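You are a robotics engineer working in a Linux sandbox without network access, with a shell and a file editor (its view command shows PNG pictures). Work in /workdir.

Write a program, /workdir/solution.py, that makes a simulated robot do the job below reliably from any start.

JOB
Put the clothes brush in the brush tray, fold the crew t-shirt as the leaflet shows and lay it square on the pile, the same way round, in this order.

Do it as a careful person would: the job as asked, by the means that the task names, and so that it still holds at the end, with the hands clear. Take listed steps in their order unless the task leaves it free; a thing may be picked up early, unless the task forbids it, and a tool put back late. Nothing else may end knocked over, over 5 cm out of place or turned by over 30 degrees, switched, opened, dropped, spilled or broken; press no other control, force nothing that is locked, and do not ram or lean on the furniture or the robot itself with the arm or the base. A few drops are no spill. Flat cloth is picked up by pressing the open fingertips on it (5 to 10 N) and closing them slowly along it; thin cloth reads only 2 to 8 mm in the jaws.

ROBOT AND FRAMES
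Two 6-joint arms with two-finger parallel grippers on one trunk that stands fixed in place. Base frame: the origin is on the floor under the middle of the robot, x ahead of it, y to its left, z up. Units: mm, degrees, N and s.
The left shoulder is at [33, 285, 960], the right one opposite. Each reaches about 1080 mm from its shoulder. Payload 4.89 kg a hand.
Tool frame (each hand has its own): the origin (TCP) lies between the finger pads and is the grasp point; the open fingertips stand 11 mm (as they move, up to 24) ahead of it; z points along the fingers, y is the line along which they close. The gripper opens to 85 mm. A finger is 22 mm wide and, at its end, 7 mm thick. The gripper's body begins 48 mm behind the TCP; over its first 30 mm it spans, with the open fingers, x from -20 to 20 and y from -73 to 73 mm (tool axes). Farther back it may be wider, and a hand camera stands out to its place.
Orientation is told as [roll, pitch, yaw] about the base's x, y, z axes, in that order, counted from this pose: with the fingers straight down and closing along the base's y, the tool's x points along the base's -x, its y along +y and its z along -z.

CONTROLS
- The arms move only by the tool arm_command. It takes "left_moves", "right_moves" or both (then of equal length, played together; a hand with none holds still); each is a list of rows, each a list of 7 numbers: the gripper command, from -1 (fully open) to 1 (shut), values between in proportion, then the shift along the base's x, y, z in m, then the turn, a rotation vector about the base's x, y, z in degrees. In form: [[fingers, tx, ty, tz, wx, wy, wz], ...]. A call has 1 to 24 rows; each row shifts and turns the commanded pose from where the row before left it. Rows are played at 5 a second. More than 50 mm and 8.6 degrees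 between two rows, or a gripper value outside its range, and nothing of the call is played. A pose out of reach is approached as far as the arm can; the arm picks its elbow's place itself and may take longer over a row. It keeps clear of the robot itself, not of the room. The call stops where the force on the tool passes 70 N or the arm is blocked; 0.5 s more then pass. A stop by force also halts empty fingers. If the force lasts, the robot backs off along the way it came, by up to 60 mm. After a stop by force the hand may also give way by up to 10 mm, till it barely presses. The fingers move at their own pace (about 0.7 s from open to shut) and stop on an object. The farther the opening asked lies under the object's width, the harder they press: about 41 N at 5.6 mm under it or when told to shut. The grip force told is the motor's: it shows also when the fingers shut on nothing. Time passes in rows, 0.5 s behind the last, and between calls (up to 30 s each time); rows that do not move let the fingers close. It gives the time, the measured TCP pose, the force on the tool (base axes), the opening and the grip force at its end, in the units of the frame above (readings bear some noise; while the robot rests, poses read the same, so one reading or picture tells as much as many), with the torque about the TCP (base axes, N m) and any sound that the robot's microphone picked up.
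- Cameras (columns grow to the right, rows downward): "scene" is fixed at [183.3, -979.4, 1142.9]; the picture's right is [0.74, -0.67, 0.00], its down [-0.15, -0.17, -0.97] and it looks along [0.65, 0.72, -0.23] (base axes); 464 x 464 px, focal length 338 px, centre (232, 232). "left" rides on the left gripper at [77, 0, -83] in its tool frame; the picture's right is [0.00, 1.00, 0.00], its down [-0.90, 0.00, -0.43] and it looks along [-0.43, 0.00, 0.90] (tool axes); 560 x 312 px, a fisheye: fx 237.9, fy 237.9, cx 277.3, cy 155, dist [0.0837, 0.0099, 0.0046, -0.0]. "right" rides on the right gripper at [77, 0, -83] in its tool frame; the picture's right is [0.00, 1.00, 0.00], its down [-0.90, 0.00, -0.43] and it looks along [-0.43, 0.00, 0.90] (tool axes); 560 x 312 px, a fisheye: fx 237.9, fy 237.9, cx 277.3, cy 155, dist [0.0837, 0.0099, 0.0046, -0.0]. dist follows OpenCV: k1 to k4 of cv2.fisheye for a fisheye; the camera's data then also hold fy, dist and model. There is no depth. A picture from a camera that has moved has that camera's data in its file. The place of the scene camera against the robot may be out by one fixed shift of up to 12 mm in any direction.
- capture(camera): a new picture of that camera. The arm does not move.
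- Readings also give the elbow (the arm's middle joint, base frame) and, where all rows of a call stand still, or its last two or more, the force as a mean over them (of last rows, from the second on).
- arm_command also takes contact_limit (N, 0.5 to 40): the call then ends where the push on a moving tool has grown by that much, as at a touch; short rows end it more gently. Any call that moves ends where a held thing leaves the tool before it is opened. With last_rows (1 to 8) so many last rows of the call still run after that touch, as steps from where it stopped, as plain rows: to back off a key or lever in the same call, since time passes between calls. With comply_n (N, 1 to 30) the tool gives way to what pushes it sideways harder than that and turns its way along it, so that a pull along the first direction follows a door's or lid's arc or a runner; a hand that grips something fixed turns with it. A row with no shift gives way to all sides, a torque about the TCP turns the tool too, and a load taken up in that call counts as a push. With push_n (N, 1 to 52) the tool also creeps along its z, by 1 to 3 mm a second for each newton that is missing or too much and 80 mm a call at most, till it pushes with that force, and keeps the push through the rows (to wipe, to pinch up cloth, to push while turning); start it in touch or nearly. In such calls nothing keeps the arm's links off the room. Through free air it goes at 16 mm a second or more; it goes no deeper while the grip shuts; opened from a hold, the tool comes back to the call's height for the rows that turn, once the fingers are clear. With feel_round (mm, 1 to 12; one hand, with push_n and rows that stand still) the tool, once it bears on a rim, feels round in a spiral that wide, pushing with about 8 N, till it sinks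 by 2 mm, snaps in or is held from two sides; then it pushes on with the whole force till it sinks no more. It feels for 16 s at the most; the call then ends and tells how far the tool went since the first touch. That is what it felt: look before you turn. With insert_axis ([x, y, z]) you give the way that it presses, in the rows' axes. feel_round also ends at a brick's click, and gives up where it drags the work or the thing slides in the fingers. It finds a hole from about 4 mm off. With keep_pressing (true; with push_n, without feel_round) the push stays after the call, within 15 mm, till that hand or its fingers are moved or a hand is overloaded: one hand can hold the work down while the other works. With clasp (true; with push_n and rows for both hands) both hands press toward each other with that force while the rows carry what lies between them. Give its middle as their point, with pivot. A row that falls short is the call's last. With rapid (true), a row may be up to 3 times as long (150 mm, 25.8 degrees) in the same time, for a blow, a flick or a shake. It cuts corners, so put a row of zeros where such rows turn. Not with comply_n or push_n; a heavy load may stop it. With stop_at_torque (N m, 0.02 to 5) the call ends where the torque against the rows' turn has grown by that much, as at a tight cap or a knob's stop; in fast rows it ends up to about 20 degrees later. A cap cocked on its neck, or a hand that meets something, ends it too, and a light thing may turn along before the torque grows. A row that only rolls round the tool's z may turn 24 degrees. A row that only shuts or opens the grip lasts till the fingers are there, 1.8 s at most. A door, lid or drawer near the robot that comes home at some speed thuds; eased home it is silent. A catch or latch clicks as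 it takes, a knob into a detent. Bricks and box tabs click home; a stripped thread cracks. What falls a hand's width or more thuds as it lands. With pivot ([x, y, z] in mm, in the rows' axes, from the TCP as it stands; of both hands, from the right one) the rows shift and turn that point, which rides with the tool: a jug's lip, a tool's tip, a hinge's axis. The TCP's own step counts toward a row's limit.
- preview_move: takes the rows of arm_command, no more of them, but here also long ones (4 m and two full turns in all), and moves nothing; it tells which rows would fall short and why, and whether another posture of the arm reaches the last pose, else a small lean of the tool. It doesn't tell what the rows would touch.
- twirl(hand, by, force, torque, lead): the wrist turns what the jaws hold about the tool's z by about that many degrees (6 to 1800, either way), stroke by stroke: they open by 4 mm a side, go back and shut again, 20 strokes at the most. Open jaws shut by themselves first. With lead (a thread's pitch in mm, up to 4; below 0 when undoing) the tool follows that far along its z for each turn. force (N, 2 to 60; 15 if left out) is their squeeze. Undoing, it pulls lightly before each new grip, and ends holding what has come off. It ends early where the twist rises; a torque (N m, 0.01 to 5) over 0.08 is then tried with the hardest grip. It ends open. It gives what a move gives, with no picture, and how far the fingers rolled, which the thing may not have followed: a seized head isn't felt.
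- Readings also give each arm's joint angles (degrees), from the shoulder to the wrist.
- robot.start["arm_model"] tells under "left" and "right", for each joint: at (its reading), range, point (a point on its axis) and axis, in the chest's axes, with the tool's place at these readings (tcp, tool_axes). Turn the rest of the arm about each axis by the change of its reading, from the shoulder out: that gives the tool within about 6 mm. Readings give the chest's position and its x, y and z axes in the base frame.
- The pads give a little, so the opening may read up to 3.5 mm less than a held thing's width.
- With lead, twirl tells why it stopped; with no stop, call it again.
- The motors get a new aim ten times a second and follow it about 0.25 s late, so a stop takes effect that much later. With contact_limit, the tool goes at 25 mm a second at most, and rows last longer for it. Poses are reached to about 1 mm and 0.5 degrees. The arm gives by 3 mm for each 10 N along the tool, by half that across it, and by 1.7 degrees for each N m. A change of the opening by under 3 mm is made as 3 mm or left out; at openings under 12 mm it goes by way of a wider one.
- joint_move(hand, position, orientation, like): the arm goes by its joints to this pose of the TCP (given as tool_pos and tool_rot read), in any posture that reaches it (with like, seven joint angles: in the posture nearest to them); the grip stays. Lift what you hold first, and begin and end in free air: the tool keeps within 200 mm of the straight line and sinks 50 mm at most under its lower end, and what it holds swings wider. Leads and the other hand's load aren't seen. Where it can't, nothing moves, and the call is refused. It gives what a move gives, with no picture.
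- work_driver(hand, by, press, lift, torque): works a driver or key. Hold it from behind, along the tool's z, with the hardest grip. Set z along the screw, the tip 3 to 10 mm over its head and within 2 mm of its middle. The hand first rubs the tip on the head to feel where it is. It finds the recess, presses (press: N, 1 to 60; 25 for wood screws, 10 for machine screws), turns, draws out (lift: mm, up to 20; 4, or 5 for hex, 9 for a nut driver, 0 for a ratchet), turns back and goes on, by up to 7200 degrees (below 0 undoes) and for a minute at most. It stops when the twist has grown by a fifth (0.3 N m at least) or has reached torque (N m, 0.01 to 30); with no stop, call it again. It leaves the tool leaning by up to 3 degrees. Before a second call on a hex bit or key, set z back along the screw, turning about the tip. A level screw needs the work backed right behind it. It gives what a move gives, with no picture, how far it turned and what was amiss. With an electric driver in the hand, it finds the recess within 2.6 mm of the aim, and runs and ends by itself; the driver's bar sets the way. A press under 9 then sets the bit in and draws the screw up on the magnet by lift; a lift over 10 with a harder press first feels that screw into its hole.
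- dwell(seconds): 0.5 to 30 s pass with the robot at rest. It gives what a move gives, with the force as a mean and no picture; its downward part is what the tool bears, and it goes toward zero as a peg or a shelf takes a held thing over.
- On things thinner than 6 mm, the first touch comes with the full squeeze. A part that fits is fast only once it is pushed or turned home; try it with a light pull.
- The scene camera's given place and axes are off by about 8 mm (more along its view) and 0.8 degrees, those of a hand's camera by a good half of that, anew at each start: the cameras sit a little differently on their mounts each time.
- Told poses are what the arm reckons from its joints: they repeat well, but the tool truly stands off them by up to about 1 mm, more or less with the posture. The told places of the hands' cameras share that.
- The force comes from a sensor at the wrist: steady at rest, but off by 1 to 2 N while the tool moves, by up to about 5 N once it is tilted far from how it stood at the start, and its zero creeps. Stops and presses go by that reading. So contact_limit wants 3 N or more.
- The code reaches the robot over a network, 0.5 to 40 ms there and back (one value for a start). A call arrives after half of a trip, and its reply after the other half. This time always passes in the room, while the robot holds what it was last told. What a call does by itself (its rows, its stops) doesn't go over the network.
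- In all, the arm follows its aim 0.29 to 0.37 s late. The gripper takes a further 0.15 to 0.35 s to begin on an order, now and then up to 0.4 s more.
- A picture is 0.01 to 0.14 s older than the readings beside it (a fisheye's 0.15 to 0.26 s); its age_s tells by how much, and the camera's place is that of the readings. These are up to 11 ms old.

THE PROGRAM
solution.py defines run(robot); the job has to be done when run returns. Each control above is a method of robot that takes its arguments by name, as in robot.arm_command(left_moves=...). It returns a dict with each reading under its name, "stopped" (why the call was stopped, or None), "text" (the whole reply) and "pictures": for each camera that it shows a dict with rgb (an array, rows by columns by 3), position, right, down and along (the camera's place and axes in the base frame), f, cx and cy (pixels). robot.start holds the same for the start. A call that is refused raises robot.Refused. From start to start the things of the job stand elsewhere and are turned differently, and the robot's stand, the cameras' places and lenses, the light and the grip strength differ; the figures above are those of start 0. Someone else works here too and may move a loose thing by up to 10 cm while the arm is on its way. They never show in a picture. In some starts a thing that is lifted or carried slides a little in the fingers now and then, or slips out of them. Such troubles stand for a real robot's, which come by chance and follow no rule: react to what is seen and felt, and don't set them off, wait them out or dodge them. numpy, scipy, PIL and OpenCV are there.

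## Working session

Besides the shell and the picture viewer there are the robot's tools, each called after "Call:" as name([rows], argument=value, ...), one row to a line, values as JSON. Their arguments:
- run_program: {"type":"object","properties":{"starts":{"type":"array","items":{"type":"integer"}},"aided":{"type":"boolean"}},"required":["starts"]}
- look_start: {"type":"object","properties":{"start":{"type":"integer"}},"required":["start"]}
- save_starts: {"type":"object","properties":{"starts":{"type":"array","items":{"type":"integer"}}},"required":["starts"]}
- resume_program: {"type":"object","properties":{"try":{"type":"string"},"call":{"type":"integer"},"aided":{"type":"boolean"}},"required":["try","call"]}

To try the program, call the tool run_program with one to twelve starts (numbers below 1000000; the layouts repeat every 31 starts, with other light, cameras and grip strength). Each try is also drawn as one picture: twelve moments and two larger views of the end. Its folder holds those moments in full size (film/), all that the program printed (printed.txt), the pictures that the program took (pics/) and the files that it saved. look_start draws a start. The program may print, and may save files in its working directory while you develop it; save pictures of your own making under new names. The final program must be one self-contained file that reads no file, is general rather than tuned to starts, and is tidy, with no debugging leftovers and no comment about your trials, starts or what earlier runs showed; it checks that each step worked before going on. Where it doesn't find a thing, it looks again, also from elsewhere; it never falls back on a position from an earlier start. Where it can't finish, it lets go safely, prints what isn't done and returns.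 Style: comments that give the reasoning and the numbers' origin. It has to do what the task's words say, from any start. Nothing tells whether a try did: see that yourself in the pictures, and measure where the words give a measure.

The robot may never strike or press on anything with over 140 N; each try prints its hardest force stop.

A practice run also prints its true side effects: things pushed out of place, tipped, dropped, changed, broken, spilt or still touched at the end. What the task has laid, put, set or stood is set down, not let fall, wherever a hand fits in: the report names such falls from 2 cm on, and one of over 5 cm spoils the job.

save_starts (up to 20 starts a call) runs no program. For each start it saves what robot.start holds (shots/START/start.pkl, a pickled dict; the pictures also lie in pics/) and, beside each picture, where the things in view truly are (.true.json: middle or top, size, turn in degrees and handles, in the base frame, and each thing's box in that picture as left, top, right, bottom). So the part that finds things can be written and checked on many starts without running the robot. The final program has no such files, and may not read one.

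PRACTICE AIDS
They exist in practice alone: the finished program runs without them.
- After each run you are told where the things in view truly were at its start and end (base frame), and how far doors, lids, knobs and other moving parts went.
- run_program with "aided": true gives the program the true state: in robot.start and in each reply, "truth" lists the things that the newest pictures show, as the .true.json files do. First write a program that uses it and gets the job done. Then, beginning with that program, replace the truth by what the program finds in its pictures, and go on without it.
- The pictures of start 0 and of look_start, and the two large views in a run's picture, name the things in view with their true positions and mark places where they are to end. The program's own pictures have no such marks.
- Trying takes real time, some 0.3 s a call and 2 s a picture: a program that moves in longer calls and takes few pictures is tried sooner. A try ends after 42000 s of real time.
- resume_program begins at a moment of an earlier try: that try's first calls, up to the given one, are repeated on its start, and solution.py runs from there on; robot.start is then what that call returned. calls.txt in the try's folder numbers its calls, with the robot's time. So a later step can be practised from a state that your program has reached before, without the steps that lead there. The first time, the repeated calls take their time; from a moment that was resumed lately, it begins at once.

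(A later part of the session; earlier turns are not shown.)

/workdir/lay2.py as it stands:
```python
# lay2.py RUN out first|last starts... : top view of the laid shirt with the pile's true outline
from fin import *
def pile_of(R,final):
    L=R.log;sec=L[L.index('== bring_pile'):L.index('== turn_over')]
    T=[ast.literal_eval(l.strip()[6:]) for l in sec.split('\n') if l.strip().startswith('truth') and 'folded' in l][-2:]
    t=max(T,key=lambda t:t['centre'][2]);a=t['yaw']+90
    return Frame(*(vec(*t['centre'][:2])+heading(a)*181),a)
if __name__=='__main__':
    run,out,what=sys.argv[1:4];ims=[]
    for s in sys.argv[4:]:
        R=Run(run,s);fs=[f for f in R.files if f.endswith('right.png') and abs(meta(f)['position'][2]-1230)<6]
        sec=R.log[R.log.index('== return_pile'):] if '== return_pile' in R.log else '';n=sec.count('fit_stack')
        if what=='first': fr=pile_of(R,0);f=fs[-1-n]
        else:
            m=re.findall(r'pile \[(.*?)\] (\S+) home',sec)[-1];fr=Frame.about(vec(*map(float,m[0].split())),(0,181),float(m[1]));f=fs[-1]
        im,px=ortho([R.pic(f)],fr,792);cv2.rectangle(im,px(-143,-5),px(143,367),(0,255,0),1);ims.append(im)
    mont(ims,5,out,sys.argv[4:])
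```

```bash
cd /workdir; sed -n 1,300p job.py
```

```text
# ---------------------------------------------------------------- the job

WIDTH, FOLDED_LENGTH = 284.0, 360.0
CUFF, HEM = (322, 153), (188, 680)
REST = {'left': (vec(560, 560, 1080), tool(), 85), 'right': (vec(560, -620, 1080), tool(), 85)}
OTHER = {'left': 'right', 'right': 'left'}
UP = vec(0, 0, 1)


def mirrored(point, a, b):
    d = (b - a) / np.linalg.norm(b - a)
    return 2 * (a + d * ((point - a) @ d)) - point


def sink(turn, gap):
    """How far the lowest corner of the fingertips lies under their middle."""
    return 11 * abs(turn[2, 0]) + (gap / 2 + 5) * abs(turn[2, 1]) + (13 * (gap / 85) ** 2.5 - 2) * turn[2, 2]


class Spot:
    """Where and how a hand comes down on cloth; rim is the cloth's edge there as (point, outward direction)."""

    def __init__(self, place, turn, gap, layers, floor=TABLE, rim=None, force=6.5):
        self.turn, self.gap, self.rim, self.force = turn, gap, rim, force
        self.level = floor + 1.5 * layers
        self.tip = at(place, floor + sink(turn, gap) + (0.9 * layers - 1) * (rim is None))


def bite(hand, point, inward, depth, gap, layers, yaw, least=0):
    """A pinch across the cloth's edge, the inner finger landing depth inside it."""
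    place = point + heading(inward) * (depth - gap / 2)
    turn = leaning(hand, at(place, TABLE), yaw, (yaw + 90) % 180 - 90, least)
    if depth > gap + 3:
        spot = Spot(place, turn, gap, layers)
    else:
        spot = Spot(place, swung(turn, math.degrees(0.8 * layers / gap), inward), gap, layers, rim=True)
    spot.rim, spot.lean = (point, -heading(inward)), round(math.degrees(math.acos(min(-turn[2, 2], 1))))
    return spot


class Job:
    def __init__(self, robot):
        self.arms = Arms(robot)
        self.tray = None

    # ---- looking

    def look(self, *ways, **poses):
        self.arms.move(*ways, poses, {hand: () for hand in poses})
        return [self.arms.picture(hand) for hand in poses]

    def overview(self, *ways, left=380, right=-300, back=0):
        return self.look(*ways, left=eye_at(vec(600 - back, left, 1290), 0, 7.5), right=eye_at(vec(600 - back, right, 1290), 0, 7.5))

    def search(self, what, finder):
        for place in ({}, dict(left=520, right=-480), dict(left=220, right=-180, back=50)):
            found = finder(self.overview(**place))
            if found is not None:
                return found
        raise GiveUp(what + ' not found')

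    def survey(self):
        eyes = {'left': vec(600, 380, 1290), 'right': vec(600, -300, 1290)}
        turned = self.look(left=eye_at(eyes['left'], -90, 7.5), right=eye_at(eyes['right'], 90, 7.5))
        tilted = self.look(left=eye_at(eyes['left'], 0, 7.5, -40), right=eye_at(eyes['right'], 0, 7.5, 40))
        for hand, *pictures in zip(HANDS, self.overview(), turned, tilted):
            self.arms.mount[hand] = mount_error(*pictures)
        self.edge, self.left_end = self.search('table', find_table)
        self.tray = self.search('tray', self.see_tray)
        log('mount', *[m.round(2).tolist() for m in self.arms.mount.values()], 'table', self.edge, self.left_end)

    def locate_pile(self):
        self.see_pile(self.search('pile', lambda pictures: find_pile(pictures[1:])))

    def view_pile(self, guess):
        for back in range(0, 150, 10):
            pose = eye_at(at(guess(0, 230 + back), 1230), 0, -8)
            if reaches('right', *pose[:2]):
                break
        return self.look(right=pose)[0]

    def see_pile(self, guess):
        self.pile_view = self.view_pile(guess)
        self.pile = fit_pile([self.pile_view], guess) or self.search('pile', find_pile)
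        log('pile', self.pile(0, 181), self.pile.angle); logtruth(self.arms, 'folded')

    def see_print(self, guess):
        """The laid shirt's frame, by the print on its chest."""
        picture = self.view_pile(guess)
        fit_stack(picture, guess)
        frame, match = find_chest(picture, self.print_patch, guess, PILE_TOP + 16)
        log('print', frame(0, 181), frame.angle, 'match', round(match, 2)); logtruth(self.arms)
        if match < 0.5:
            raise GiveUp("the shirt's print does not show on the pile")
        return frame

    # ---- brush and tray

    def see_tray(self, pictures):
        return find_tray(pictures, self.edge, self.left_end, self.tray.angle if self.tray else 90)

    def look_into_tray(self):
        """The tray, seen from straight above, and whether the brush lies in it."""
        for _ in range(3):
            pictures = self.look(left=eye_at(at(self.tray.centre, 1060), 0, -10))
            tray, before = self.see_tray(pictures), self.tray
            self.tray = tray or self.search('tray', self.see_tray)
            if tray and np.linalg.norm(tray.centre - before.centre) < 45:
                break
        brush = find_brush(pictures, self.edge)
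        log('tray', self.tray.centre, self.tray.angle, self.tray.size, 'brush', brush); logtruth(self.arms, 'brush')
        if not brush:
            return False
        ends = brush[0][:2] + np.outer([1, -1], heading(brush[1])) * BRUSH_SIZE[0] / 2 - self.tray.centre
        return np.all(np.abs(ends @ np.transpose([heading(self.tray.angle), heading(self.tray.angle + 90)])) < (90, 30))

    def stow_brush(self):
        def nearest_brush(pictures):
            found = find_brush(pictures, self.edge)
            return found and (*found, pictures)

        for _ in range(7):
            top, angle, pictures = self.search('brush', nearest_brush)
            log('brush', top, angle); logtruth(self.arms, 'brush')
            hand = 'left' if stretch('left', top - 25 * UP, tool(angle)) < 816 else 'right'
            if not self.take_brush(hand, top, angle):
                continue
            if hand == 'left':
                self.brush_into_tray()
            else:
                self.set_brush_down(hand, self.free_spot(pictures), 0, TABLE)
            self.arms.move({hand: (at(self.arms.tip(hand), TABLE + 150),)}, {hand: (None, None, 85)})
            if hand == 'left' and self.look_into_tray():
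                return
        raise GiveUp('the brush is not in the tray')

    def take_brush(self, hand, top, angle):
        arms = self.arms
        arms.go(**{OTHER[hand]: REST[OTHER[hand]]})
        for _ in range(3):
            hover = top + 108 * UP
            found = find_brush(self.look(**{hand: (hover, leaning(hand, hover, angle), 85)}), self.edge)
            if not found:
                return False
            moved = np.linalg.norm(found[0] - top)
            top, angle = found
            if moved < 20:
                break
        arms.go(**{hand: (top + 10 * UP, leaning(hand, top, angle), 70)})
        stop = arms.go(**{hand: (top - 24 * UP,)}, contact_limit=8)
        if not stop:
            arms.go(**{hand: (None, None, 0)})
        rep(arms, 'brush grip')
        if stop or not self.holds_brush(hand):
            arms.move({hand: (None, None, 75)}, {hand: (top + 80 * UP,)})
            return False
        self.above_foot = arms.tip(hand)[2] - (top[2] - BRUSH_HEIGHT)
        arms.go(**{hand: (at(arms.tip(hand), max(top[2] + 10, TABLE + 100)),)}, step=30)
        return self.holds_brush(hand)

    def holds_brush(self, hand):
        return 28 < self.arms.gap(hand) < 50

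    def free_spot(self, pictures):
        """The clearest bit of table, for the brush lying along x, that both hands reach."""
        room = CELL * cv2.distanceTransform(np.uint8(plan_view(pictures, TABLE)[0] < 0.2), cv2.DIST_L2, 5)
        room = cv2.erode(room, np.ones((int(80 / CELL), 1)))[::4, ::4]
        for index in np.argsort(-room, axis=None):
            spot = GRID[::4, ::4].reshape(-1, 2)[index]
            if room.flat[index] < 26:
                break
            if spot[0] < 900 and abs(spot[1]) < 330 and all(stretch(hand, at(spot, TABLE + 10), tool()) < 808 for hand in HANDS):
                return spot
        raise GiveUp('no free place to pass the brush to the left hand')

    def set_brush_down(self, hand, spot, angle, floor):
        arms = self.arms
        down = at(spot, floor + self.above_foot)
        arms.move({hand: (at(spot, arms.tip(hand)[2]), tool(angle))}, {hand: (down + 30 * UP,)})
        if self.holds_brush(hand):
            arms.go(**{hand: (down - 14 * UP,)}, step=3.2, contact_limit=4)
        rep(arms, 'brush down')
        arms.move({hand: (None, None, 56)})

    def brush_into_tray(self):
        for offset in (vec(40, -200, 200), vec(0, -240, 300), vec(60, -130, 330)):
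            tray = self.see_tray(self.look(left=(at(self.tray.centre, TABLE) + offset, tool())))
            if tray or not self.holds_brush('left'):
                break
        self.tray = tray or self.tray
        log('tray', self.tray.centre, self.tray.angle)
        if self.holds_brush('left'):
            self.set_brush_down('left', self.tray.centre - 10 * heading(self.tray.angle), self.tray.angle - 180, TABLE + 4)

    def shift_tray(self, centre, angle):
        """Drag the tray, just seen from above, by the end wall that it had on its left."""
        arms = self.arms

        def grip(centre, angle, up=0):
            return {'left': (at(centre + heading(angle) * (TRAY_SIZE[0] / 2 + outward), TABLE + 10 + up), tool(angle - 90))}

        for outward in (0, 4, -3, 8, 0):
            tray = self.tray
            if np.linalg.norm(centre - tray.centre) + abs(angle - tray.angle) < 18:
                return
            arms.move({'left': (*grip(tray.centre, tray.angle, 60)['left'], 21)}, grip(tray.centre, tray.angle, 22))
            if not arms.move(grip(tray.centre, tray.angle), contact_limit=5):
                arms.go(left=(None, None, 0))
                rep(arms, 'tray grip')
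                if 1 < arms.gap('left') < 10:
                    clear = grip(vec(self.edge + 115, self.left_end - 150), min(angle, tray.angle), 2)
                    arms.move(*[clear] * (abs(angle - tray.angle) > 45), grip(centre, angle, 2))
                    tray.centre, tray.angle = centre.copy(), angle
            arms.move({'left': (None, None, 21)}, {'left': (arms.tip('left') + 60 * UP,)})
            self.look_into_tray()
        raise GiveUp('the tray would not move')

    # ---- handling cloth

    def press(self, spots):
        """Open fingertips onto the cloth. spots: hand -> Spot."""
        arms = self.arms
        tips = {hand: spot.tip.copy() for hand, spot in spots.items()}
        arms.move({hand: (tips[hand] + 80 * UP, spot.turn, spot.gap) for hand, spot in spots.items()},
                  {hand: (tips[hand] + 35 * UP,) for hand in spots}, {hand: () for hand in spots}, batch=10)
        zero = {hand: arms.force(hand)[2] for hand in spots}
        for hand, spot in spots.items():
            if spot.rim:
                point, out = spot.rim
                offsets = edge_offsets(arms.picture(hand), point + np.outer([-4, 0, 4], [out[1], -out[0]]),
                                       np.tile(out, (3, 1)), spot.level, 18)
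                log('  rim', hand, offsets)
                if np.isfinite(offsets).any():
                    tips[hand][:2] += np.nanmedian(offsets) * out
        arms.move({hand: (tips[hand] + 9 * UP,) for hand in spots}, {hand: (tips[hand],) for hand in spots})
        for _ in range(5):
            short = {hand: spot.force - (arms.force(hand)[2] - zero[hand]) for hand, spot in spots.items() if spot.force}
            rep(arms, '  press')
            if all(-0.55 < value / spots[hand].force < 0.35 for hand, value in short.items()):
                break
            arms.go(**{hand: (arms.tip(hand) - np.clip(0.42 * value, -3, 2.7) * UP,) for hand, value in short.items()})

    def pinch(self, spots, closer=0.0, lift=14):
        arms = self.arms
        todo = dict(spots)
        for attempt in range(2):
            self.press(todo)
            for hand in todo: arms.picture(hand)
            shifts = {hand: at(heading(bearing(arms.tip(OTHER[hand]) - arms.tip(hand))) * closer * (len(todo) == 2), 1.6) for hand in todo}
            arms.go(**{hand: (arms.tip(hand) + shifts[hand], None, 0) for hand in todo})
            rep(arms, '  shut')
            arms.move({hand: (arms.tip(hand) + 3 * UP,) for hand in todo}, {hand: (arms.tip(hand) + lift * UP,) for hand in todo})
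            rep(arms, '  pinched')
            self.peek(*spots)
            todo = {hand: spots[hand] for hand in todo if arms.gap(hand) < 0.8}
            if not todo:
                return
            for spot in todo.values():
                if spot.rim:
                    spot.tip[:2] -= 14 * spot.rim[1]
                    spot.rim = None
                spot.gap = max(spot.gap, 40)
        raise GiveUp('the cloth would not come up')

    def let_go(self, *hands, gap=34, onward=vec(0, 0)):
        arms = self.arms
        rep(arms, '  before letting go'); self.peek(*hands)
        ways = [{hand: (None, None, gap) for hand in hands}]
        if onward.any():
            ways.append({hand: (arms.tip(hand) + at(onward, -5.0),) for hand in hands})
            ways[-1]['step'] = 20
        ways.append({hand: (arms.tip(hand) + at(onward, 35.0) - 45 * arms.turn(hand)[:, 2],) for hand in hands})
        arms.move(*ways)

    def peek(self, *hands):
        for hand in hands:
            self.arms.picture(hand)
        scene(self.arms)

    def fit(self, pictures, outline, guess, doubt, z, covered=lambda xy: False):
        p, _, miss = fit_outline(pictures, outline, guess, doubt, z,
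                                 hidden=lambda xy: over(self.pile, xy, 15) | (xy[:, 0] < self.edge + 8) | covered(xy))
        log('  guess', np.array(guess, float)); log('  FIT  ', p, 'seen', np.isfinite(miss).mean().round(2), 'good', np.mean(np.abs(miss) < 6).round(2))
        rep(self.arms, '  measured'); scene(self.arms)
        return p

    def measure(self, outline, guess, doubt, z):
        middle = Frame(*guess[:3])
        pictures = self.overview(left=max(middle(0, 60)[1], 120), right=min(middle(0, 600)[1], middle(0, 60)[1] - 440, 0))
        return self.fit(pictures, outline, guess, doubt, z)

    def pile_side(self):
        return self.pile(-PILE_WIDTH / 2, vec(0, PILE_LENGTH))[:, 1].max()

    # ---- folding

    def spread(self):
        arms, edge = self.arms, self.edge
```

```bash
cd /workdir; sed -n 300,600p job.py; cat stubs.py
```

```text
        arms, edge = self.arms, self.edge
        heap = self.search('shirt', lambda pictures: find_heap(pictures, self.pile))
        middle = (heap.min(0) + heap.max(0)) / 2
        for back, side in ((225, 0), (190, 40), (260, -40)):
            eyes = [vec(heap[:, 0].max() - back, middle[1] + side + y, 1080) for y in (200, -170)]
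            pictures = self.look(left=eye_at(eyes[0], 0, 7.5), right=eye_at(eyes[1], 0, 7.5))
            necks = [neck for picture in pictures if (neck := find_neck([picture], self.pile))]
            log('necks', [(n.origin, round(n.angle, 1)) for n in necks])
            if necks:
                break
        else:
            raise GiveUp("the shirt's collar was not found")
        neck = Frame(*np.mean([[*each.origin, each.angle] for each in necks], 0))
        cuff, tab = heap[(vec(1, -0.45) @ neck.of(heap)).argmin()], neck(141.5, 113)
        log('cuff', neck.of(cuff))
        self.pinch({'left': bite('left', cuff + 2 * neck.up, neck.angle - 58, 38, 40, 2, neck.angle + 32),
                    'right': Spot(tab, leaning('right', at(tab, TABLE + 28), neck.angle, neck.angle + 19, least=25), 40, 0, TABLE + 21, force=0)})

        hem_y = max(self.pile_side() + 65, min(self.left_end - 825, -150))
        span, ahead, high = 512.0, CUFF[0] - HEM[0], TABLE + 440

        def line(x, z, left_x, left_z):
            return {'left': (vec(left_x, hem_y + span, left_z),), 'right': (vec(x, hem_y, z),)}

        arms.move({'left': (arms.tip('left') + (-60, 40, 155),), 'right': (arms.tip('right') + (-80, -60, 175),)},
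                  {'left': (vec(edge, hem_y + span - 45, high + ahead), tool(60)), 'right': (vec(edge, hem_y + 20, high), tool(-15))})
        rep(arms, 'up')
        arms.go(left=(vec(edge - 150, hem_y + span, high + ahead), tool(90)), right=(vec(edge - 150, hem_y, high), tool(-30)), step=30)
        rep(arms, 'hang'); self.peek('right')
        arms.move(line(edge - 90, TABLE + 37, edge - 90 + 0.3 * ahead, TABLE + 37 + ahead), line(edge + 40, TABLE + 42, edge + 40 + ahead, TABLE + 42))
        rep(arms, 'edge')
        far = vec(edge + 520, hem_y + span, TABLE + 20)
        while stretch('left', far, tool(90, 34, 6)) > 800:
            far[0] -= 5
        tips, yaws = {'left': far, 'right': far - (ahead, span, 0)}, {'left': 90, 'right': -30}
        halfway = {hand: (arms.tip(hand) + tips[hand]) / 2 for hand in HANDS}
        arms.move(*[{hand: (way[hand], leaning(hand, way[hand], yaws[hand])) for hand in HANDS} for way in (halfway, tips)], step=36)
        rep(arms, 'far')
        self.let_go('right', gap=45, onward=vec(V['sweep'], 0))
        pictures = self.look(right=eye_at(vec(620, hem_y + 230, 1250), 0, 10))
        return self.fit(pictures, open_outline, [*Frame.about(far, CUFF, 90).origin, 90, 240, 245, 680], [30, 30, 5, 15, 15, 8], TABLE + 4,
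                        lambda xy: np.linalg.norm(xy - far[:2], axis=1) < 230)

    def carry_flap(self, goals, yaws, onward):
        """Take the pinched edge over in an arch, and leave it with a stroke that tips the pinched pleats onward."""
        middle, end, tilt = {}, {}, -20 if onward[0] > 0 else 20
        for hand in HANDS:
            start, goal = self.arms.tip(hand), at(goals[hand], TABLE + 25)
            apex = (start + goal) / 2 + 0.36 * np.linalg.norm(goal - start) * UP
            middle[hand] = apex, leaning(hand, apex, np.mean(yaws[hand]), 0, max(tilt, 0))
            end[hand] = goal, leaning(hand, goal, yaws[hand][1], 0, tilt)
        self.arms.move(middle, end, step=38)
        self.let_go(*HANDS, gap=26, onward=45 * onward)

    def fold_far_side(self, p):
        frame, (_, far_hem, length) = Frame(*p[:3]), p[3:]
        log('  T at', frame.of(self.arms.tip('left')))
        slant, depth = V['slant'], 36
        rim, inward = frame(far_hem - 12 * (slant < 45), length - 12 * (slant >= 45)), frame.angle + slant
        self.pinch({'right': bite('right', rim, inward, depth, 40, 2, inward - 90)})
        u, v = frame.of(rim + depth * heading(inward))
        self.carry_flap({'left': frame(V['cuff'], 140), 'right': frame(WIDTH - u + 10, v)},
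                        {'left': (90, 90), 'right': (inward - 90, inward - 90 + (60 if slant > 45 else -60))}, -frame.across)
        return self.measure(spread_outline, [*p[:3], 142, 142, -239, length, 8, 0], [15, 15, 3, 25, 25, 3, 8, 3, 3], TABLE + 6)

    def slide(self, frame, goal, points):
        """Press on the cloth at two of its points and slide it from one frame to the other."""
        arms, spots, ends = self.arms, {}, {}
        spin = Rotation.from_euler('z', goal.angle - frame.angle, degrees=True).as_matrix()
        for hand, point in points.items():
            places = frame(*point), goal(*point)
            farther = int(np.argmax([np.linalg.norm(place - BASE[hand][:2]) for place in places]))
            yaw = bearing(places[farther] - BASE[hand][:2]) + (8 if hand == 'left' else -8)
            turn = leaning(hand, at(places[farther], TABLE + 5), yaw, yaw)
            spots[hand] = Spot(places[0], spin.T @ turn if farther else turn, 30, 4, force=5.5)
        self.press(spots)
        arms.move({hand: (at(goal(*point), arms.tip(hand)[2]), spin @ arms.turn(hand)) for hand, point in points.items()}, step=32, batch=7)
        rep(arms, '  slid')
        arms.go(**{hand: (arms.tip(hand) + (-25, 0, 70),) for hand in HANDS})

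    def push_far(self, p):
        """Slide the shirt away until its near sleeve and hem corner lie on the table."""
        frame = Frame(*p[:3])
        far_top, far_hem, near_hem, length, du, dv = p[3:]
        points = {'left': (far_top - 70, 95), 'right': (far_hem - 30, length - 50)}
        corner = vec(self.edge + 30, 0)
        for angle in np.arange(86, 70, -0.25):
            goal = Frame.about(corner, (near_hem, length), angle)
            goal.origin[1] += frame(far_hem, length)[1] - goal(far_hem, length)[1] + 10
            if (goal(-TOP_EDGE[-1][0] - du, TOP_EDGE[-1][1])[0] > self.edge + 24
                    or stretch('left', at(goal(*points['left']), TABLE + 10), tool(6, 36, 6)) > 798):
                break
        log('  goal', goal.origin, goal.angle)
        self.slide(frame, goal, points)
        return self.measure(spread_outline, [*goal.origin, goal.angle, *p[3:]], [30, 30, 4, 8, 8, 12, 10, 12, 12], TABLE + 6)

    def fold_near_side(self, p):
        arms, frame = self.arms, Frame(*p[:3])
        far_top, far_hem, near_hem, length, du, dv = p[3:]
        near_top = np.clip(0.6 * far_top - 1.6 * WIDTH / 2, -152, -128)
        near_end = np.clip(far_hem - far_top + near_top, -168, -118)
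        line = frame(near_top, 37), frame(near_end, length)
        gap, depth, room = 40, 30, 8
        inward = frame.angle - 90
        rims = {'left': frame(-TOP_EDGE[-1][0] - du + 2, TOP_EDGE[-1][1] + dv + 5), 'right': frame(near_hem, length - 18)}
        yaws = {'left': frame.angle - 180, 'right': frame.angle}
        spots, goals = {}, {}
        for hand, more, beyond in (('left', 8, -10), ('right', 0, -12)):
            deep = max(depth + more, self.edge + room + gap - rims[hand][0])
            spots[hand] = bite(hand, rims[hand], inward, deep, gap, 2, yaws[hand])
            if rims[hand][0] < self.edge + 12:
                spots[hand].rim = None
            goals[hand] = mirrored(rims[hand] + deep * frame.across, *line) + beyond * frame.across
            log('  rim', rims[hand], 'deep', deep)
        log('  near', near_top, near_end)
        self.pinch(spots)
        self.carry_flap(goals, {hand: (yaw, yaw) for hand, yaw in yaws.items()}, frame.across)
        return self.measure(folded_outline, [*p[:3], far_top, far_hem, near_top, near_end, length, length],
                            [20, 20, 3, 8, 8, 25, 25, 8, 8], TABLE + 9)

    def draw_near(self, p):
        frame = Frame(*p[:3])
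        far_top, far_end, near_top, near_end, far_length, length = p[3:]
        skew = math.degrees(math.atan2(near_top - near_end, length))
        collar_y = max(min(self.left_end - 122, self.edge - 45), self.pile_side() + 10 + max(far_length, length))
        goal = Frame(self.edge + 16 - near_top, collar_y, 90 + skew)
        self.slide(frame, goal, {'left': (near_top + 22, 85), 'right': (near_end + 22, length - 45)})
        return self.measure(folded_outline, [*goal.origin, goal.angle, *p[3:]], [30, 30, 4, 8, 8, 12, 12, 8, 8], TABLE + 9)

    def pinch_end(self, p, gap, depth, layers, inset):
        """Pinch the end opposite the collar at both sides. Returns the cloth's points at the fingertips and the hands' leans."""
        frame = Frame(*p[:3])
        _, far_end, _, near_end, far_length, near_length = p[3:]
        inward = bearing(frame(far_end, far_length) - frame(near_end, near_length)) + 90
        far = bite('left', frame(far_end - inset, far_length), inward, depth, gap, layers, inward - 90)
        vee = 6 + max(0, round(0.28 * (232 - (far_end - near_end - 2 * inset))))
        near = bite('right', frame(near_end + inset, near_length), inward, depth, gap, layers, inward - 90, least=far.lean + vee)
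        log('  lean', far.lean, near.lean)
        self.pinch({'left': far, 'right': near})
        return ({hand: self.arms.tip(hand)[:2] + heading(inward) * gap / 2 for hand in HANDS},
                {'left': far.lean, 'right': near.lean})

    def fold_hem(self, p):
        arms, flat = self.arms, Frame(*p[:3])
        far_top, far_end, near_top, near_end, _, _ = p[3:]
        places, leans = self.pinch_end(p, 30, 24, 4, min(24, (far_end - near_end - 232) / 2))
        held = {hand: flat.of(place) for hand, place in places.items()}
        aside = (far_top + near_top - far_end - near_end) / 2
        crease = FOLDED_LENGTH + 4
        free = np.mean([v for _, v in held.values()]) - crease
        slide = max(flat(0, crease)[1] - (540 - 0.7 * self.edge), 25)
        frame = Frame(*flat(0, slide), flat.angle)
        log('  held', held, 'free', free, 'slide', slide)

        def way(frame, along, height, part):
            poses = {}
            for hand, (u, v) in held.items():
                tip = at(frame(u + aside * part, crease + along * (v - crease)), TABLE + height)
                poses[hand] = (tip, pitched(hand, tip, frame.angle - 90, leans[hand], -25 * (part == 1)))
            return poses

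        arms.move(way(frame, 160 / free, free - 5, 0.2), way(frame, 0, free - 5, 0.5), step=42, batch=10)
        rep(arms, 'apex')
        arms.move({hand: () for hand in HANDS})
        collar = np.transpose([(far_top, 110), *shoulders(far_top, near_top), (near_top, 110)])
        q, _, miss = fit_outline([arms.picture(hand) for hand in HANDS], lambda q: Frame(*q)(*collar),
                                 [*frame.origin, frame.angle], [15, 30, 3], TABLE + 6)
        log('  collar', frame.origin, frame.angle, q, np.mean(np.abs(miss) < 6).round(2)); scene(arms)
        if np.mean(np.abs(miss) < 6) > 0.4:
            frame = Frame(*q)
        arms.move(way(frame, -1, 32, 1), step=36, batch=10)
        self.let_go(*HANDS, gap=26, onward=35 * frame.up)
        far, near = (far_top + far_end) / 2, (near_top + near_end) / 2
        return self.measure(folded_outline, [*frame.origin, frame.angle, far_top, far, near_top, near, FOLDED_LENGTH, FOLDED_LENGTH],
                            [15, 20, 3, 6, 10, 6, 10, 25, 25], TABLE + 13)

    # ---- the pile

    def push_pile(self, goal):
        """One stroke with the open fingers against the lower shirt. Returns where the pile should now lie."""
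        arms, frame = self.arms, self.pile
        way, spin = goal(*PILE_MIDDLE) - frame(*PILE_MIDDLE), goal.angle - frame.angle
        side = max((-90, 0, 90), key=lambda side: heading(frame.angle + spin / 2 + side) @ way)
        inward = heading(frame.angle + spin / 2 + side)
        leftward = vec(-inward[1], inward[0])
        length = max(way @ inward, 2)
        slant = np.clip(1.15 * (way @ leftward) / length, -0.45, 0.45)
        depth = PILE_WIDTH / 2 if side else 368 - PILE_MIDDLE[1]
        aside = np.clip(depth * slant + 125 ** 2 * math.radians(spin) / length, -85, 85)

        def pose(part, back=0.0, up=0.0):
            angle = frame.angle + side + spin * part
            place = frame(*PILE_MIDDLE) + part * length * (inward + slant * leftward)
            place += aside * heading(angle - 90) - (depth + 4 + back) * heading(angle)
            turn = eased('right', at(place, TABLE + 5), tool(angle, 12, angle))
            return {'right': (at(place, TABLE + 2 + up + sink(turn, 85)), turn, 85)}

        log('  stroke side', side, 'slant', round(slant, 2), 'aside', round(aside), 'way', way, 'spin', round(spin, 1))
        arms.move(pose(0, 24, 90), pose(0, 24))
        arms.move(pose(0), pose(0.5), pose(1), step=28, batch=8)
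        rep(arms, '  pushed')
        arms.move(pose(1, 20), pose(1, 30, 100))
        return Frame.about(frame(*PILE_MIDDLE) + length * (inward + slant / 1.15 * leftward), PILE_MIDDLE, goal.angle)

    def bring_pile(self, p):
        crease_y = folded_outline(p)[:, 1].min()
        goal = Frame.about(vec(min(self.edge + 188, 805), min(crease_y - 205, -70)), PILE_MIDDLE, 5)
        log('goal', goal(0, 181))
        self.arms.go(left=REST['left'])
        self.see_pile(self.pile)
        self.pile_home = self.pile
        for _ in range(3):
            self.see_pile(self.push_pile(goal))
            if np.linalg.norm(self.pile(*PILE_MIDDLE) - goal(*PILE_MIDDLE)) < 45:
                break
        self.print_patch = chest(self.pile_view, self.pile, PILE_TOP, 0)
        return p

    def turn_over(self, p):
        arms, flat = self.arms, Frame(*p[:3])
        pile = Frame.about(self.pile(-7, PILE_MIDDLE[1] + 4), PILE_MIDDLE, self.pile.angle + 1)
        far_top, far_end, near_top, near_end, far_length, near_length = p[3:]
        inset, toe = (far_end - near_end - 175) / 2, V['toe']
        length = (far_length + near_length) / 2
        top, bottom = flat((far_top + near_top) / 2, 37), flat((far_end + near_end) / 2, length)
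        packet = Frame.about(top, (0, 37), bearing(top - bottom))
        places, leans = self.pinch_end(p, 40, 30, 8, inset)
        held = {hand: packet.of(place) for hand, place in places.items()}
        down = np.mean([v for _, v in held.values()])
        log('  held', held)

        def holding(place, yaw, height, pitch, upright=1, toed=1):
            poses = {}
            for hand, (u, v) in held.items():
                tip = at(place + u * heading(yaw) + (1 - upright) * (v - down) * heading(yaw + 90), height + upright * (v - down))
                poses[hand] = tip, pitched(hand, tip, yaw, leans[hand] - np.sign(u) * toe * toed, pitch)
            return poses

        clear, across = PILE_TOP + down + 46, pile.angle + 90
        lifted, end = packet(-30, down - 45), down + 29 + (365 - length) / 2
        stop = arms.move(holding(packet(-10, down - 25), packet.angle - 78, TABLE + 190, 0), holding(lifted, packet.angle - 58, clear - 20, -8),
                         holding((lifted + pile(0, 100)) / 2, pile.angle + 60, clear, -26), holding(pile(0, -15), across, clear, -44), step=49, batch=12)
        rep(arms, 'over the pile'); scene(arms)
        arms.move(holding(pile(0, 125), across, PILE_TOP + 250, -46), holding(pile(0, end - 25), across, PILE_TOP + 41, -50, 0, 0.4),
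                  {**holding(pile(0, end), across, PILE_TOP + 16, -50, 0, 0), 'step': 20}, step=40, batch=12)
        self.let_go(*HANDS, gap=20)
        self.arms.go(left=REST['left'])
        pile = self.pile
        self.shirt = self.see_print(pile)
        log('  print at', pile.of(self.shirt(*PILE_MIDDLE)) - PILE_MIDDLE, self.shirt.angle - pile.angle); rep(arms, '  measured'); scene(arms)
        self.inspect()

    def return_pile(self, _):
        home = self.pile_home
        middle, skew = self.shirt.of(self.pile(*PILE_MIDDLE)), self.pile.angle - self.shirt.angle
        for _ in range(4):
            if np.linalg.norm(home(*PILE_MIDDLE) - self.pile(*PILE_MIDDLE)) + 3 * abs(home.angle - self.pile.angle) < 18:
                break
            shirt = self.see_print(self.push_pile(home))
            self.pile = Frame.about(shirt(*middle), PILE_MIDDLE, shirt.angle + skew)
            log('pile', self.pile(0, 181), self.pile.angle, 'home', home(0, 181), home.angle)
        rep(self.arms, 'returned'); scene(self.arms)

    def inspect(self):
        for u, v, aside in ((-110, 290, -14), (110, 290, 14), (110, 130, 14), (-110, 130, -14)):
            self.look(right=eye_at(at(self.pile(u, v), 1060), self.pile.angle, 5, aside))
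        log('inspected', self.arms.now['t'])


def variant(k):
    return dict(sweep=(0, 45)[k % 2], slant=(60, 30)[k // 2 % 2], cuff=(-66, -80, -54)[k // 4 % 3], toe=(4, 8, 0)[k % 3])


V = variant(start_no() // 31 - 3 if start_no() > 92 else start_no())


def run(robot):
    job = Job(robot)
    log(V)
    try:
        job.survey()
        job.stow_brush()
        home = job.tray.centre.copy(), job.tray.angle
        job.shift_tray(vec(job.edge + 115, job.left_end - 50), 180)
        job.locate_pile()
        p = job.spread()
        for step in (job.fold_far_side, job.push_far, job.fold_near_side, job.draw_near, job.fold_hem, job.bring_pile, job.turn_over, job.return_pile):
            log('==', step.__name__)
            p = step(p)
            if step == job.draw_near and max(abs(p[3] - 140), abs(p[4] - 140), abs(p[3] - p[5] - 284), abs(p[4] - p[6] - 284)) > 24:
                return log('stopped early')
        job.look_into_tray(); job.shift_tray(*home)
        job.overview()
    except (GiveUp, robot.Refused) as trouble:
        print('Not done:', trouble); log('Not done:', trouble)

# rehearsal: finders stubbed, tips kept above the cloth
def rehearse(robot, floor=835):
    T = {t['name']: t for t in truth(robot.start)}
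    c = T['orange crew t-shirt']['centre']; dx, dy = round(c[0] - 845), round(c[1] - 15)
    b = T['clothes brush']['centre']
    G = globals()
    pile = Frame.about(vec(b[0] + 14, b[1] - 12), (0, 181), (-10, 0, 13)[start_no() % 3])
    G['fit_outline'] = lambda pics, o, g, *a, **k: (np.array(g, float), None, np.zeros(3))
    G['find_neck'] = lambda *a: Frame(1051 + dx, 59 + dy, 1.3)
    G['find_pile'] = lambda *a: pile
    G['find_heap'] = lambda *a: np.array([[650 + dx, -310 + dy], [1052 + dx, 100 + dy], [815 + dx, 370 + dy]])
    G['edge_offsets'] = lambda pic, pts, *a: np.zeros(len(pts)); G['chest'] = lambda *a: None; G['find_chest'] = lambda p, pa, g, z: (g, 1)
    G['fit_stack'] = lambda *a: None; G['fit_pile'] = lambda p, g: g; G['scene'] = lambda *a: None; G['logtruth'] = lambda *a: None
    Arms.picture = lambda s, h: None; Arms.gap = lambda s, h: 3.0
    old = Arms.move
    def move(s, *ways, **k):
        ways = [{h: (v if h == 'step' or not v or v[0] is None else (np.maximum(v[0], (-1e9, -1e9, floor)), *v[1:])) for h, v in w.items()} for w in ways]
        return old(s, *ways, **k)
    Arms.move = move; Job.inspect = lambda s: None
    def press(s, spots):
        s.arms.move({h: (p.tip + 80 * UP, p.turn, p.gap) for h, p in spots.items()}, {h: (p.tip,) for h, p in spots.items()})
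        rep(s.arms, 'press')
        if floor > 800 and start_no() < 31: s.arms.robot.capture(camera='scene')
    Job.press = press
    job = Job(robot); job.edge, job.left_end = 600 + dx, 650 + dy
    job.locate_pile()
    if floor < 800: p = job.fold_near_side(job.push_far(job.fold_far_side(job.spread())))
    else: p = vec(1000, 420 + dy, 78, 142, 140, -142, -140, 678, 682)
    for step in (job.draw_near, job.fold_hem, job.bring_pile, job.turn_over, job.return_pile):
        log('==', step.__name__); t = job.arms.now['t']
        if floor < 800: print(' ', step.__name__)
        p = step(p)
run = rehearse
```

```bash
cd /workdir; grep -h '!' runs/026_start*/log.txt | cut -c1-230 | head -50; echo; for d in runs/026_start*; do echo -n "$(basename $d) "; grep -h -E 'FIT|collar|match' $d/log.txt | sed -E 's/.*good //; s/.*match /m/; s/.*collar.*\] /c/' | tr '\n' ' '; echo; done; ls runs/026_start1209 runs/026_start1209/film | head -40
```

```text
   !off [27. 24. 21. 18. 15. 11.  8.  5.  2.  1.  4.  7. 11. 14.] stopped in row 12 (right hand): the force on the tool changed by as much as was asked; the commanded pose now lies on the row's line, as far along as the tool got [
   !off [25. 22. 18. 15. 12.  9.  6.  3.  1.  4.  7. 10. 13. 16.] stopped in row 11 (left hand): the force on the tool changed by as much as was asked; the commanded pose now lies on the row's line, as far along as the tool got [7
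   !off [27. 24. 21. 18. 14. 11.  8.  5.  2.  1.  4.  8. 11. 14.] stopped in row 12 (right hand): the force on the tool changed by as much as was asked; the commanded pose now lies on the row's line, as far along as the tool got [
   !off [25. 22. 19. 16. 13. 10.  7.  4.  2.  4.  7. 10. 13. 16.] stopped in row 11 (left hand): the force on the tool changed by as much as was asked; the commanded pose now lies on the row's line, as far along as the tool got [6
   !off [26. 23. 20. 17. 14. 11.  8.  5.  2.  2.  5.  8. 11. 14.] stopped in row 12 (right hand): the force on the tool changed by as much as was asked; the commanded pose now lies on the row's line, as far along as the tool got [
   !off [26. 23. 20. 16. 13. 10.  7.  4.  1.  3.  6.  9. 12. 15.] stopped in row 11 (left hand): the force on the tool changed by as much as was asked; the commanded pose now lies on the row's line, as far along as the tool got [7
   !off [28. 24. 21. 18. 15. 12.  9.  6.  2.  1.  4.  7. 10. 13.] stopped in row 12 (right hand): the force on the tool changed by as much as was asked; the commanded pose now lies on the row's line, as far along as the tool got [
   !off [24. 21. 17. 14. 11.  8.  5.  2.  2.  5.  8. 11. 14. 17.] stopped in row 11 (left hand): the force on the tool changed by as much as was asked; the commanded pose now lies on the row's line, as far along as the tool got [6
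   !off [27. 24. 21. 18. 15. 12.  8.  5.  2.  1.  4.  7. 10. 14.] stopped in row 12 (right hand): the force on the tool changed by as much as was asked; the commanded pose now lies on the row's line, as far along as the tool got [
   !off [25. 22. 19. 16. 13. 10.  7.  4.  2.  4.  7. 10. 13. 16.] stopped in row 12 (left hand): the force on the tool changed by as much as was asked; the commanded pose now lies on the row's line, as far along as the tool got [6
   !off [27. 23. 20. 17. 14. 11.  8.  5.  2.  2.  5.  8. 11. 14.] stopped in row 12 (right hand): the force on the tool changed by as much as was asked; the commanded pose now lies on the row's line, as far along as the tool got [
   !off [26. 22. 19. 16. 13. 10.  7.  4.  1.  3.  6.  9. 12. 15.] stopped in row 12 (left hand): the force on the tool changed by as much as was asked; the commanded pose now lies on the row's line, as far along as the tool got [7
   !off [26. 23. 20. 17. 14. 11.  8.  5.  2.  2.  5.  8. 11. 14.] stopped in row 12 (right hand): the force on the tool changed by as much as was asked; the commanded pose now lies on the row's line, as far along as the tool got [
   !off [24. 21. 18. 15. 12.  8.  5.  2.  1.  4.  7. 11. 14. 17.] stopped in row 12 (left hand): the force on the tool changed by as much as was asked; the commanded pose now lies on the row's line, as far along as the tool got [7
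   !off [28. 25. 21. 18. 15. 12.  9.  6.  3.  2.  4.  7. 10. 13.] stopped in row 12 (right hand): the force on the tool changed by as much as was asked; the commanded pose now lies on the row's line, as far along as the tool got [
   !off [25. 22. 19. 16. 13. 10.  6.  3.  0.  3.  6.  9. 12. 16.] stopped in row 12 (left hand): the force on the tool changed by as much as was asked; the commanded pose now lies on the row's line, as far along as the tool got [6
   !off [27.  1.] stopped in row 2 (right hand): the held thing left the tool; the commanded pose is now the measured one [832.6, -390.6, 863.6] -0.0, -0.0, 960.1] chest axes: [[1.0, 0.0, 0.0001], [0.0, 1.0, -0.0001], [-0.0001, 0.
   !off [27. 24. 20. 17. 14. 11.  8.  5.  2.  2.  5.  8. 11. 14.] stopped in row 12 (right hand): the force on the tool changed by as much as was asked; the commanded pose now lies on the row's line, as far along as the tool got [
   !off [26. 22. 19. 16. 13. 10.  7.  4.  1.  3.  6.  9. 12. 15.] stopped in row 11 (left hand): the force on the tool changed by as much as was asked; the commanded pose now lies on the row's line, as far along as the tool got [7
   !off [27. 24. 21. 18. 14. 11.  8.  5.  2.  1.  4.  8. 11. 14.] stopped in row 12 (right hand): the force on the tool changed by as much as was asked; the commanded pose now lies on the row's line, as far along as the tool got [
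   !off [26. 23. 19. 16. 13. 10.  7.  4.  1.  3.  6.  9. 12. 15.] stopped in row 11 (left hand): the force on the tool changed by as much as was asked; the commanded pose now lies on the row's line, as far along as the tool got [7
   !off [27. 24. 21. 18. 15. 12.  9.  5.  3.  2.  4.  7. 10. 14.] stopped in row 12 (right hand): the force on the tool changed by as much as was asked; the commanded pose now lies on the row's line, as far along as the tool got [
   !off [19. 16. 13. 10.  6.  3.  1.  3.  6.  9. 12. 16. 19. 22.] stopped in row 10 (left hand): the force on the tool changed by as much as was asked; the commanded pose now lies on the row's line, as far along as the tool got [6

026_start1209 0.66 0.53 0.89 0.97 0.98 c0.81 0.98 m0.85 m0.85 
026_start1244 
026_start1272 0.67 0.49 0.79 0.9 0.97 c0.91 0.98 m0.84 m0.84 
026_start1312 0.56 0.46 0.68 0.86 0.94 c1.0 0.96 m0.86 m0.87 
026_start1348 0.66 0.54 0.76 0.97 1.0 c1.0 0.99 m0.87 m0.85 
026_start1366 0.64 0.46 0.76 0.88 0.99 c0.86 0.98 m0.85 m0.85 
026_start1418 0.55 0.46 0.73 0.91 0.96 c0.85 0.99 m0.8 m0.82 
026_start1444 0.66 0.46 0.73 0.89 0.94 c0.76 0.98 m0.87 m0.87 
026_start1479 0.66 0.55 0.8 0.96 1.0 c1.0 0.84 m0.86 m0.87 
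026_start1500 0.66 0.56 0.81 0.96 1.0 c1.0 0.99 m0.83 m0.84 
026_start1543 0.65 0.52 0.88 0.96 0.95 c0.99 0.97 m0.86 m0.86 
026_start1558 0.63 0.54 0.79 0.93 0.93 c0.85 0.92 m0.86 m0.86 
runs/026_start1209:
calls.txt
film
film.png
log.txt
pics
printed.txt
solution.py

runs/026_start1209/film:
00_0s.png
01_23s.png
02_59s.png
03_83s.png
04_105s.png
05_126s.png
06_146s.png
07_179s.png
08_198s.png
09_235s.png
10_282s.png
11_300s.png
```

```bash
cd /workdir; for d in runs/026_start*; do echo "$(basename $d)"; grep -h -E 'FIT' $d/log.txt | cut -c1-110; done | head -100; cat score.py
```

```text
026_start1209
  FIT   [737.9 469.   91.7 248.2 246.7 681.2] seen 0.66 good 0.66
  FIT   [ 730.9  464.9   91.   150.5  132.3 -239.   685.1    8.     0. ] seen 0.54 good 0.53
  FIT   [1012.7  489.1   77.8  151.7  123.1 -228.8  690.3   14.1    8.3] seen 0.95 good 0.89
  FIT   [ 997.2  487.7   77.7  153.   123.9 -129.3 -162.3  682.5  691.6] seen 0.99 good 0.97
  FIT   [ 747.3  526.9   92.8  153.1  127.1 -131.3 -162.6  685.5  694.3] seen 0.99 good 0.98
  FIT   [ 743.4  505.    94.6  153.1  153.8 -132.1 -149.1  363.1  357. ] seen 0.99 good 0.98
026_start1244
026_start1272
  FIT   [737.9 495.   92.2 249.4 248.2 681. ] seen 0.67 good 0.67
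  FIT   [ 738.6  492.6   92.1  133.7  143.8 -239.   683.1    8.     0. ] seen 0.56 good 0.49
  FIT   [1011.3  524.1   77.8  132.8  136.7 -232.3  689.    11.7    5.3] seen 0.93 good 0.79
  FIT   [ 998.8  520.2   77.4  133.6  138.1 -142.5 -136.   683.4  690.8] seen 0.98 good 0.9
  FIT   [ 760.2  554.9   89.3  134.1  140.7 -140.8 -137.2  684.8  692.4] seen 0.99 good 0.97
  FIT   [ 760.3  511.3   89.   136.5  145.3 -142.4 -140.6  355.9  357.5] seen 0.99 good 0.98
026_start1312
  FIT   [751.  502.7  90.5 250.6 250.5 669.7] seen 0.58 good 0.56
  FIT   [ 731.4  499.7   91.2  147.1  147.9 -239.   669.1    8.     0. ] seen 0.5 good 0.46
  FIT   [1029.1  528.5   78.3  152.3  144.2 -227.7  669.6   10.3    6.8] seen 0.86 good 0.68
  FIT   [1009.1  528.    78.8  154.6  145.7 -120.5 -142.   665.6  673.1] seen 0.97 good 0.86
  FIT   [ 790.7  604.    91.8  155.8  145.8 -118.8 -144.7  668.3  676.2] seen 0.99 good 0.94
  FIT   [ 789.4  475.7   93.2  161.1  158.6 -122.4 -135.2  368.9  359.4] seen 0.99 good 0.96
026_start1348
  FIT   [739.2 515.   91.7 248.6 249.5 679.7] seen 0.66 good 0.66
  FIT   [ 731.   515.2   92.4  134.8  151.4 -239.   684.8    8.     0. ] seen 0.56 good 0.54
  FIT   [1012.5  549.6   78.2  134.   143.1 -230.   688.7   12.8    6.2] seen 0.94 good 0.76
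  FIT   [ 996.4  545.7   77.8  138.3  143.8 -135.9 -131.1  684.3  689.9] seen 0.99 good 0.97
  FIT   [ 753.5  557.3   89.9  141.8  142.9 -133.1 -132.4  687.3  690.6] seen 1.0 good 1.0
  FIT   [ 757.4  503.8   89.2  143.2  144.8 -133.9 -135.2  361.4  357.2] seen 1.0 good 0.99
026_start1366
  FIT   [746.  552.3  91.7 249.4 244.2 679.7] seen 0.64 good 0.64
  FIT   [ 741.7  551.1   91.9  125.2  146.7 -239.   680.4    8.     0. ] seen 0.57 good 0.46
  FIT   [1015.3  584.3   77.6  123.   139.6 -236.8  686.9   12.1    5.2] seen 0.93 good 0.76
  FIT   [1000.   582.    77.3  126.   140.2 -137.9 -127.4  680.7  688.8] seen 0.99 good 0.88
  FIT   [ 757.4  556.2   89.5  130.1  138.8 -134.2 -128.8  683.6  687.4] seen 1.0 good 0.99
  FIT   [ 758.8  506.6   89.1  136.2  140.4 -137.2 -134.7  361.2  358.9] seen 1.0 good 0.98
026_start1418
  FIT   [752.  546.   88.6 253.2 257.1 671.3] seen 0.57 good 0.55
  FIT   [ 723.1  544.7   89.6  140.6  164.8 -239.   674.8    8.     0. ] seen 0.47 good 0.46
  FIT   [1038.6  575.7   79.7  145.1  156.7 -220.7  678.2   10.3   10.2] seen 0.89 good 0.73
  FIT   [1022.9  574.4   79.8  148.6  155.6 -128.8 -123.5  677.5  685.2] seen 0.98 good 0.91
  FIT   [ 802.2  609.6   90.   149.   157.5 -125.6 -128.2  680.1  687. ] seen 0.98 good 0.96
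  FIT   [ 804.2  478.9   89.1  148.8  157.1 -126.1 -129.1  361.6  352.4] seen 1.0 good 0.99
026_start1444
  FIT   [737.  466.8  92.  248.6 246.2 679.7] seen 0.66 good 0.66
  FIT   [ 733.3  461.5   92.4  130.1  140.2 -239.   678.4    8.     0. ] seen 0.56 good 0.46
  FIT   [1004.2  495.8   78.5  129.1  136.8 -235.9  684.3   10.4    2.2] seen 0.91 good 0.73
  FIT   [ 995.7  492.3   77.9  131.   137.5 -150.8 -142.8  674.8  687.8] seen 0.99 good 0.89
  FIT   [ 771.9  525.5   89.3  131.9  139.9 -148.6 -143.7  678.8  688.9] seen 1.0 good 0.94
  FIT   [ 772.2  502.8   89.2  137.   144.4 -151.6 -147.6  359.3  354.9] seen 1.0 good 0.98
026_start1479
  FIT   [747.7 501.   91.4 249.9 245.9 684.7] seen 0.66 good 0.66
  FIT   [ 743.7  496.3   91.8  144.   149.9 -239.   685.4    8.     0. ] seen 0.57 good 0.55
  FIT   [1011.2  527.6   77.9  145.1  141.9 -235.5  688.8   13.1    6.9] seen 0.95 good 0.8
  FIT   [ 995.2  523.6   77.5  147.4  143.1 -124.5 -138.1  682.6  688.3] seen 0.99 good 0.96
  FIT   [ 743.3  553.1   90.8  146.9  145.2 -123.3 -136.8  683.5  688.5] seen 1.0 good 1.0
  FIT   [ 749.1  512.2   88.7  154.1  155.6 -126.7 -136.   359.9  353. ] seen 0.93 good 0.84
026_start1500
  FIT   [747.6 493.5  91.5 253.6 251.6 675.5] seen 0.66 good 0.66
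  FIT   [ 742.8  491.5   91.5  143.3  154.3 -239.   679.6    8.     0. ] seen 0.56 good 0.56
  FIT   [1017.1  523.5   77.8  140.8  143.2 -231.4  684.8   12.3    5.4] seen 0.95 good 0.81
  FIT   [1003.6  519.8   77.3  142.6  143.4 -130.9 -132.2  679.   687.2] seen 0.99 good 0.96
  FIT   [ 751.1  558.5   90.   143.8  145.5 -128.  -131.   682.5  688.1] seen 1.0 good 1.0
  FIT   [ 753.   502.2   88.7  146.5  151.2 -129.4 -131.   358.4  358.5] seen 0.99 good 0.99
026_start1543
  FIT   [741.  489.1  91.3 245.5 252.  674.4] seen 0.66 good 0.65
  FIT   [ 746.2  490.4   91.8  145.6  134.2 -239.   683.5    8.     0. ] seen 0.56 good 0.52
  FIT   [1016.   517.    77.2  143.   126.3 -232.1  688.8   11.9    6.7] seen 0.95 good 0.88
  FIT   [1000.7  515.2   77.5  143.3  128.3 -128.1 -162.7  682.3  691.1] seen 0.99 good 0.96
  FIT   [ 749.3  556.4   92.7  143.6  130.5 -128.4 -164.3  685.4  693.1] seen 0.98 good 0.95
  FIT   [ 743.4  507.6   95.8  142.1  148.7 -132.3 -149.2  369.9  355.8] seen 0.99 good 0.97
026_start1558
  FIT   [749.  550.6  90.7 251.5 254.7 678.8] seen 0.64 good 0.63
  FIT   [ 748.9  546.    91.   147.6  143.3 -239.   678.1    8.     0. ] seen 0.55 good 0.54
  FIT   [1015.9  571.2   77.3  147.8  135.4 -230.2  682.4   11.     7.7] seen 0.93 good 0.79
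  FIT   [1007.6  567.8   76.9  149.2  135.7 -126.8 -156.3  674.2  684.4] seen 0.97 good 0.93
  FIT   [ 745.5  557.    92.6  148.5  137.7 -125.2 -159.8  675.   684.8] seen 0.97 good 0.93
  FIT   [ 750.9  499.6   93.2  148.3  156.2 -128.8 -145.3  365.   349.9] seen 0.98 good 0.92
# score.py RUN starts... : truth of the laid shirt in the (true) pile's frame
from lay2 import *
for s in sys.argv[2:]:
    R=Run(sys.argv[1],s);fr=pile_of(R,0);L=R.log;sec=L[L.index('== turn_over'):L.index('== return_pile')]
    T=[ast.literal_eval(l.strip()[6:]) for l in sec.split('\n') if l.strip().startswith('truth') and 'orange' in l][-1]
    o=lambda P:' '.join('(%4.0f %3.0f %2.0f)'%(*fr.of(p),p[2]-779) for p in P)
    C=sorted(T['corners'],key=lambda p:(fr.of(p)[1]>180,fr.of(p)[0]))
    print(s,'top',T['top_z']-779,'C',o(C),'own',o(T['own_corners']),'neck',o([T['neck']]))
```

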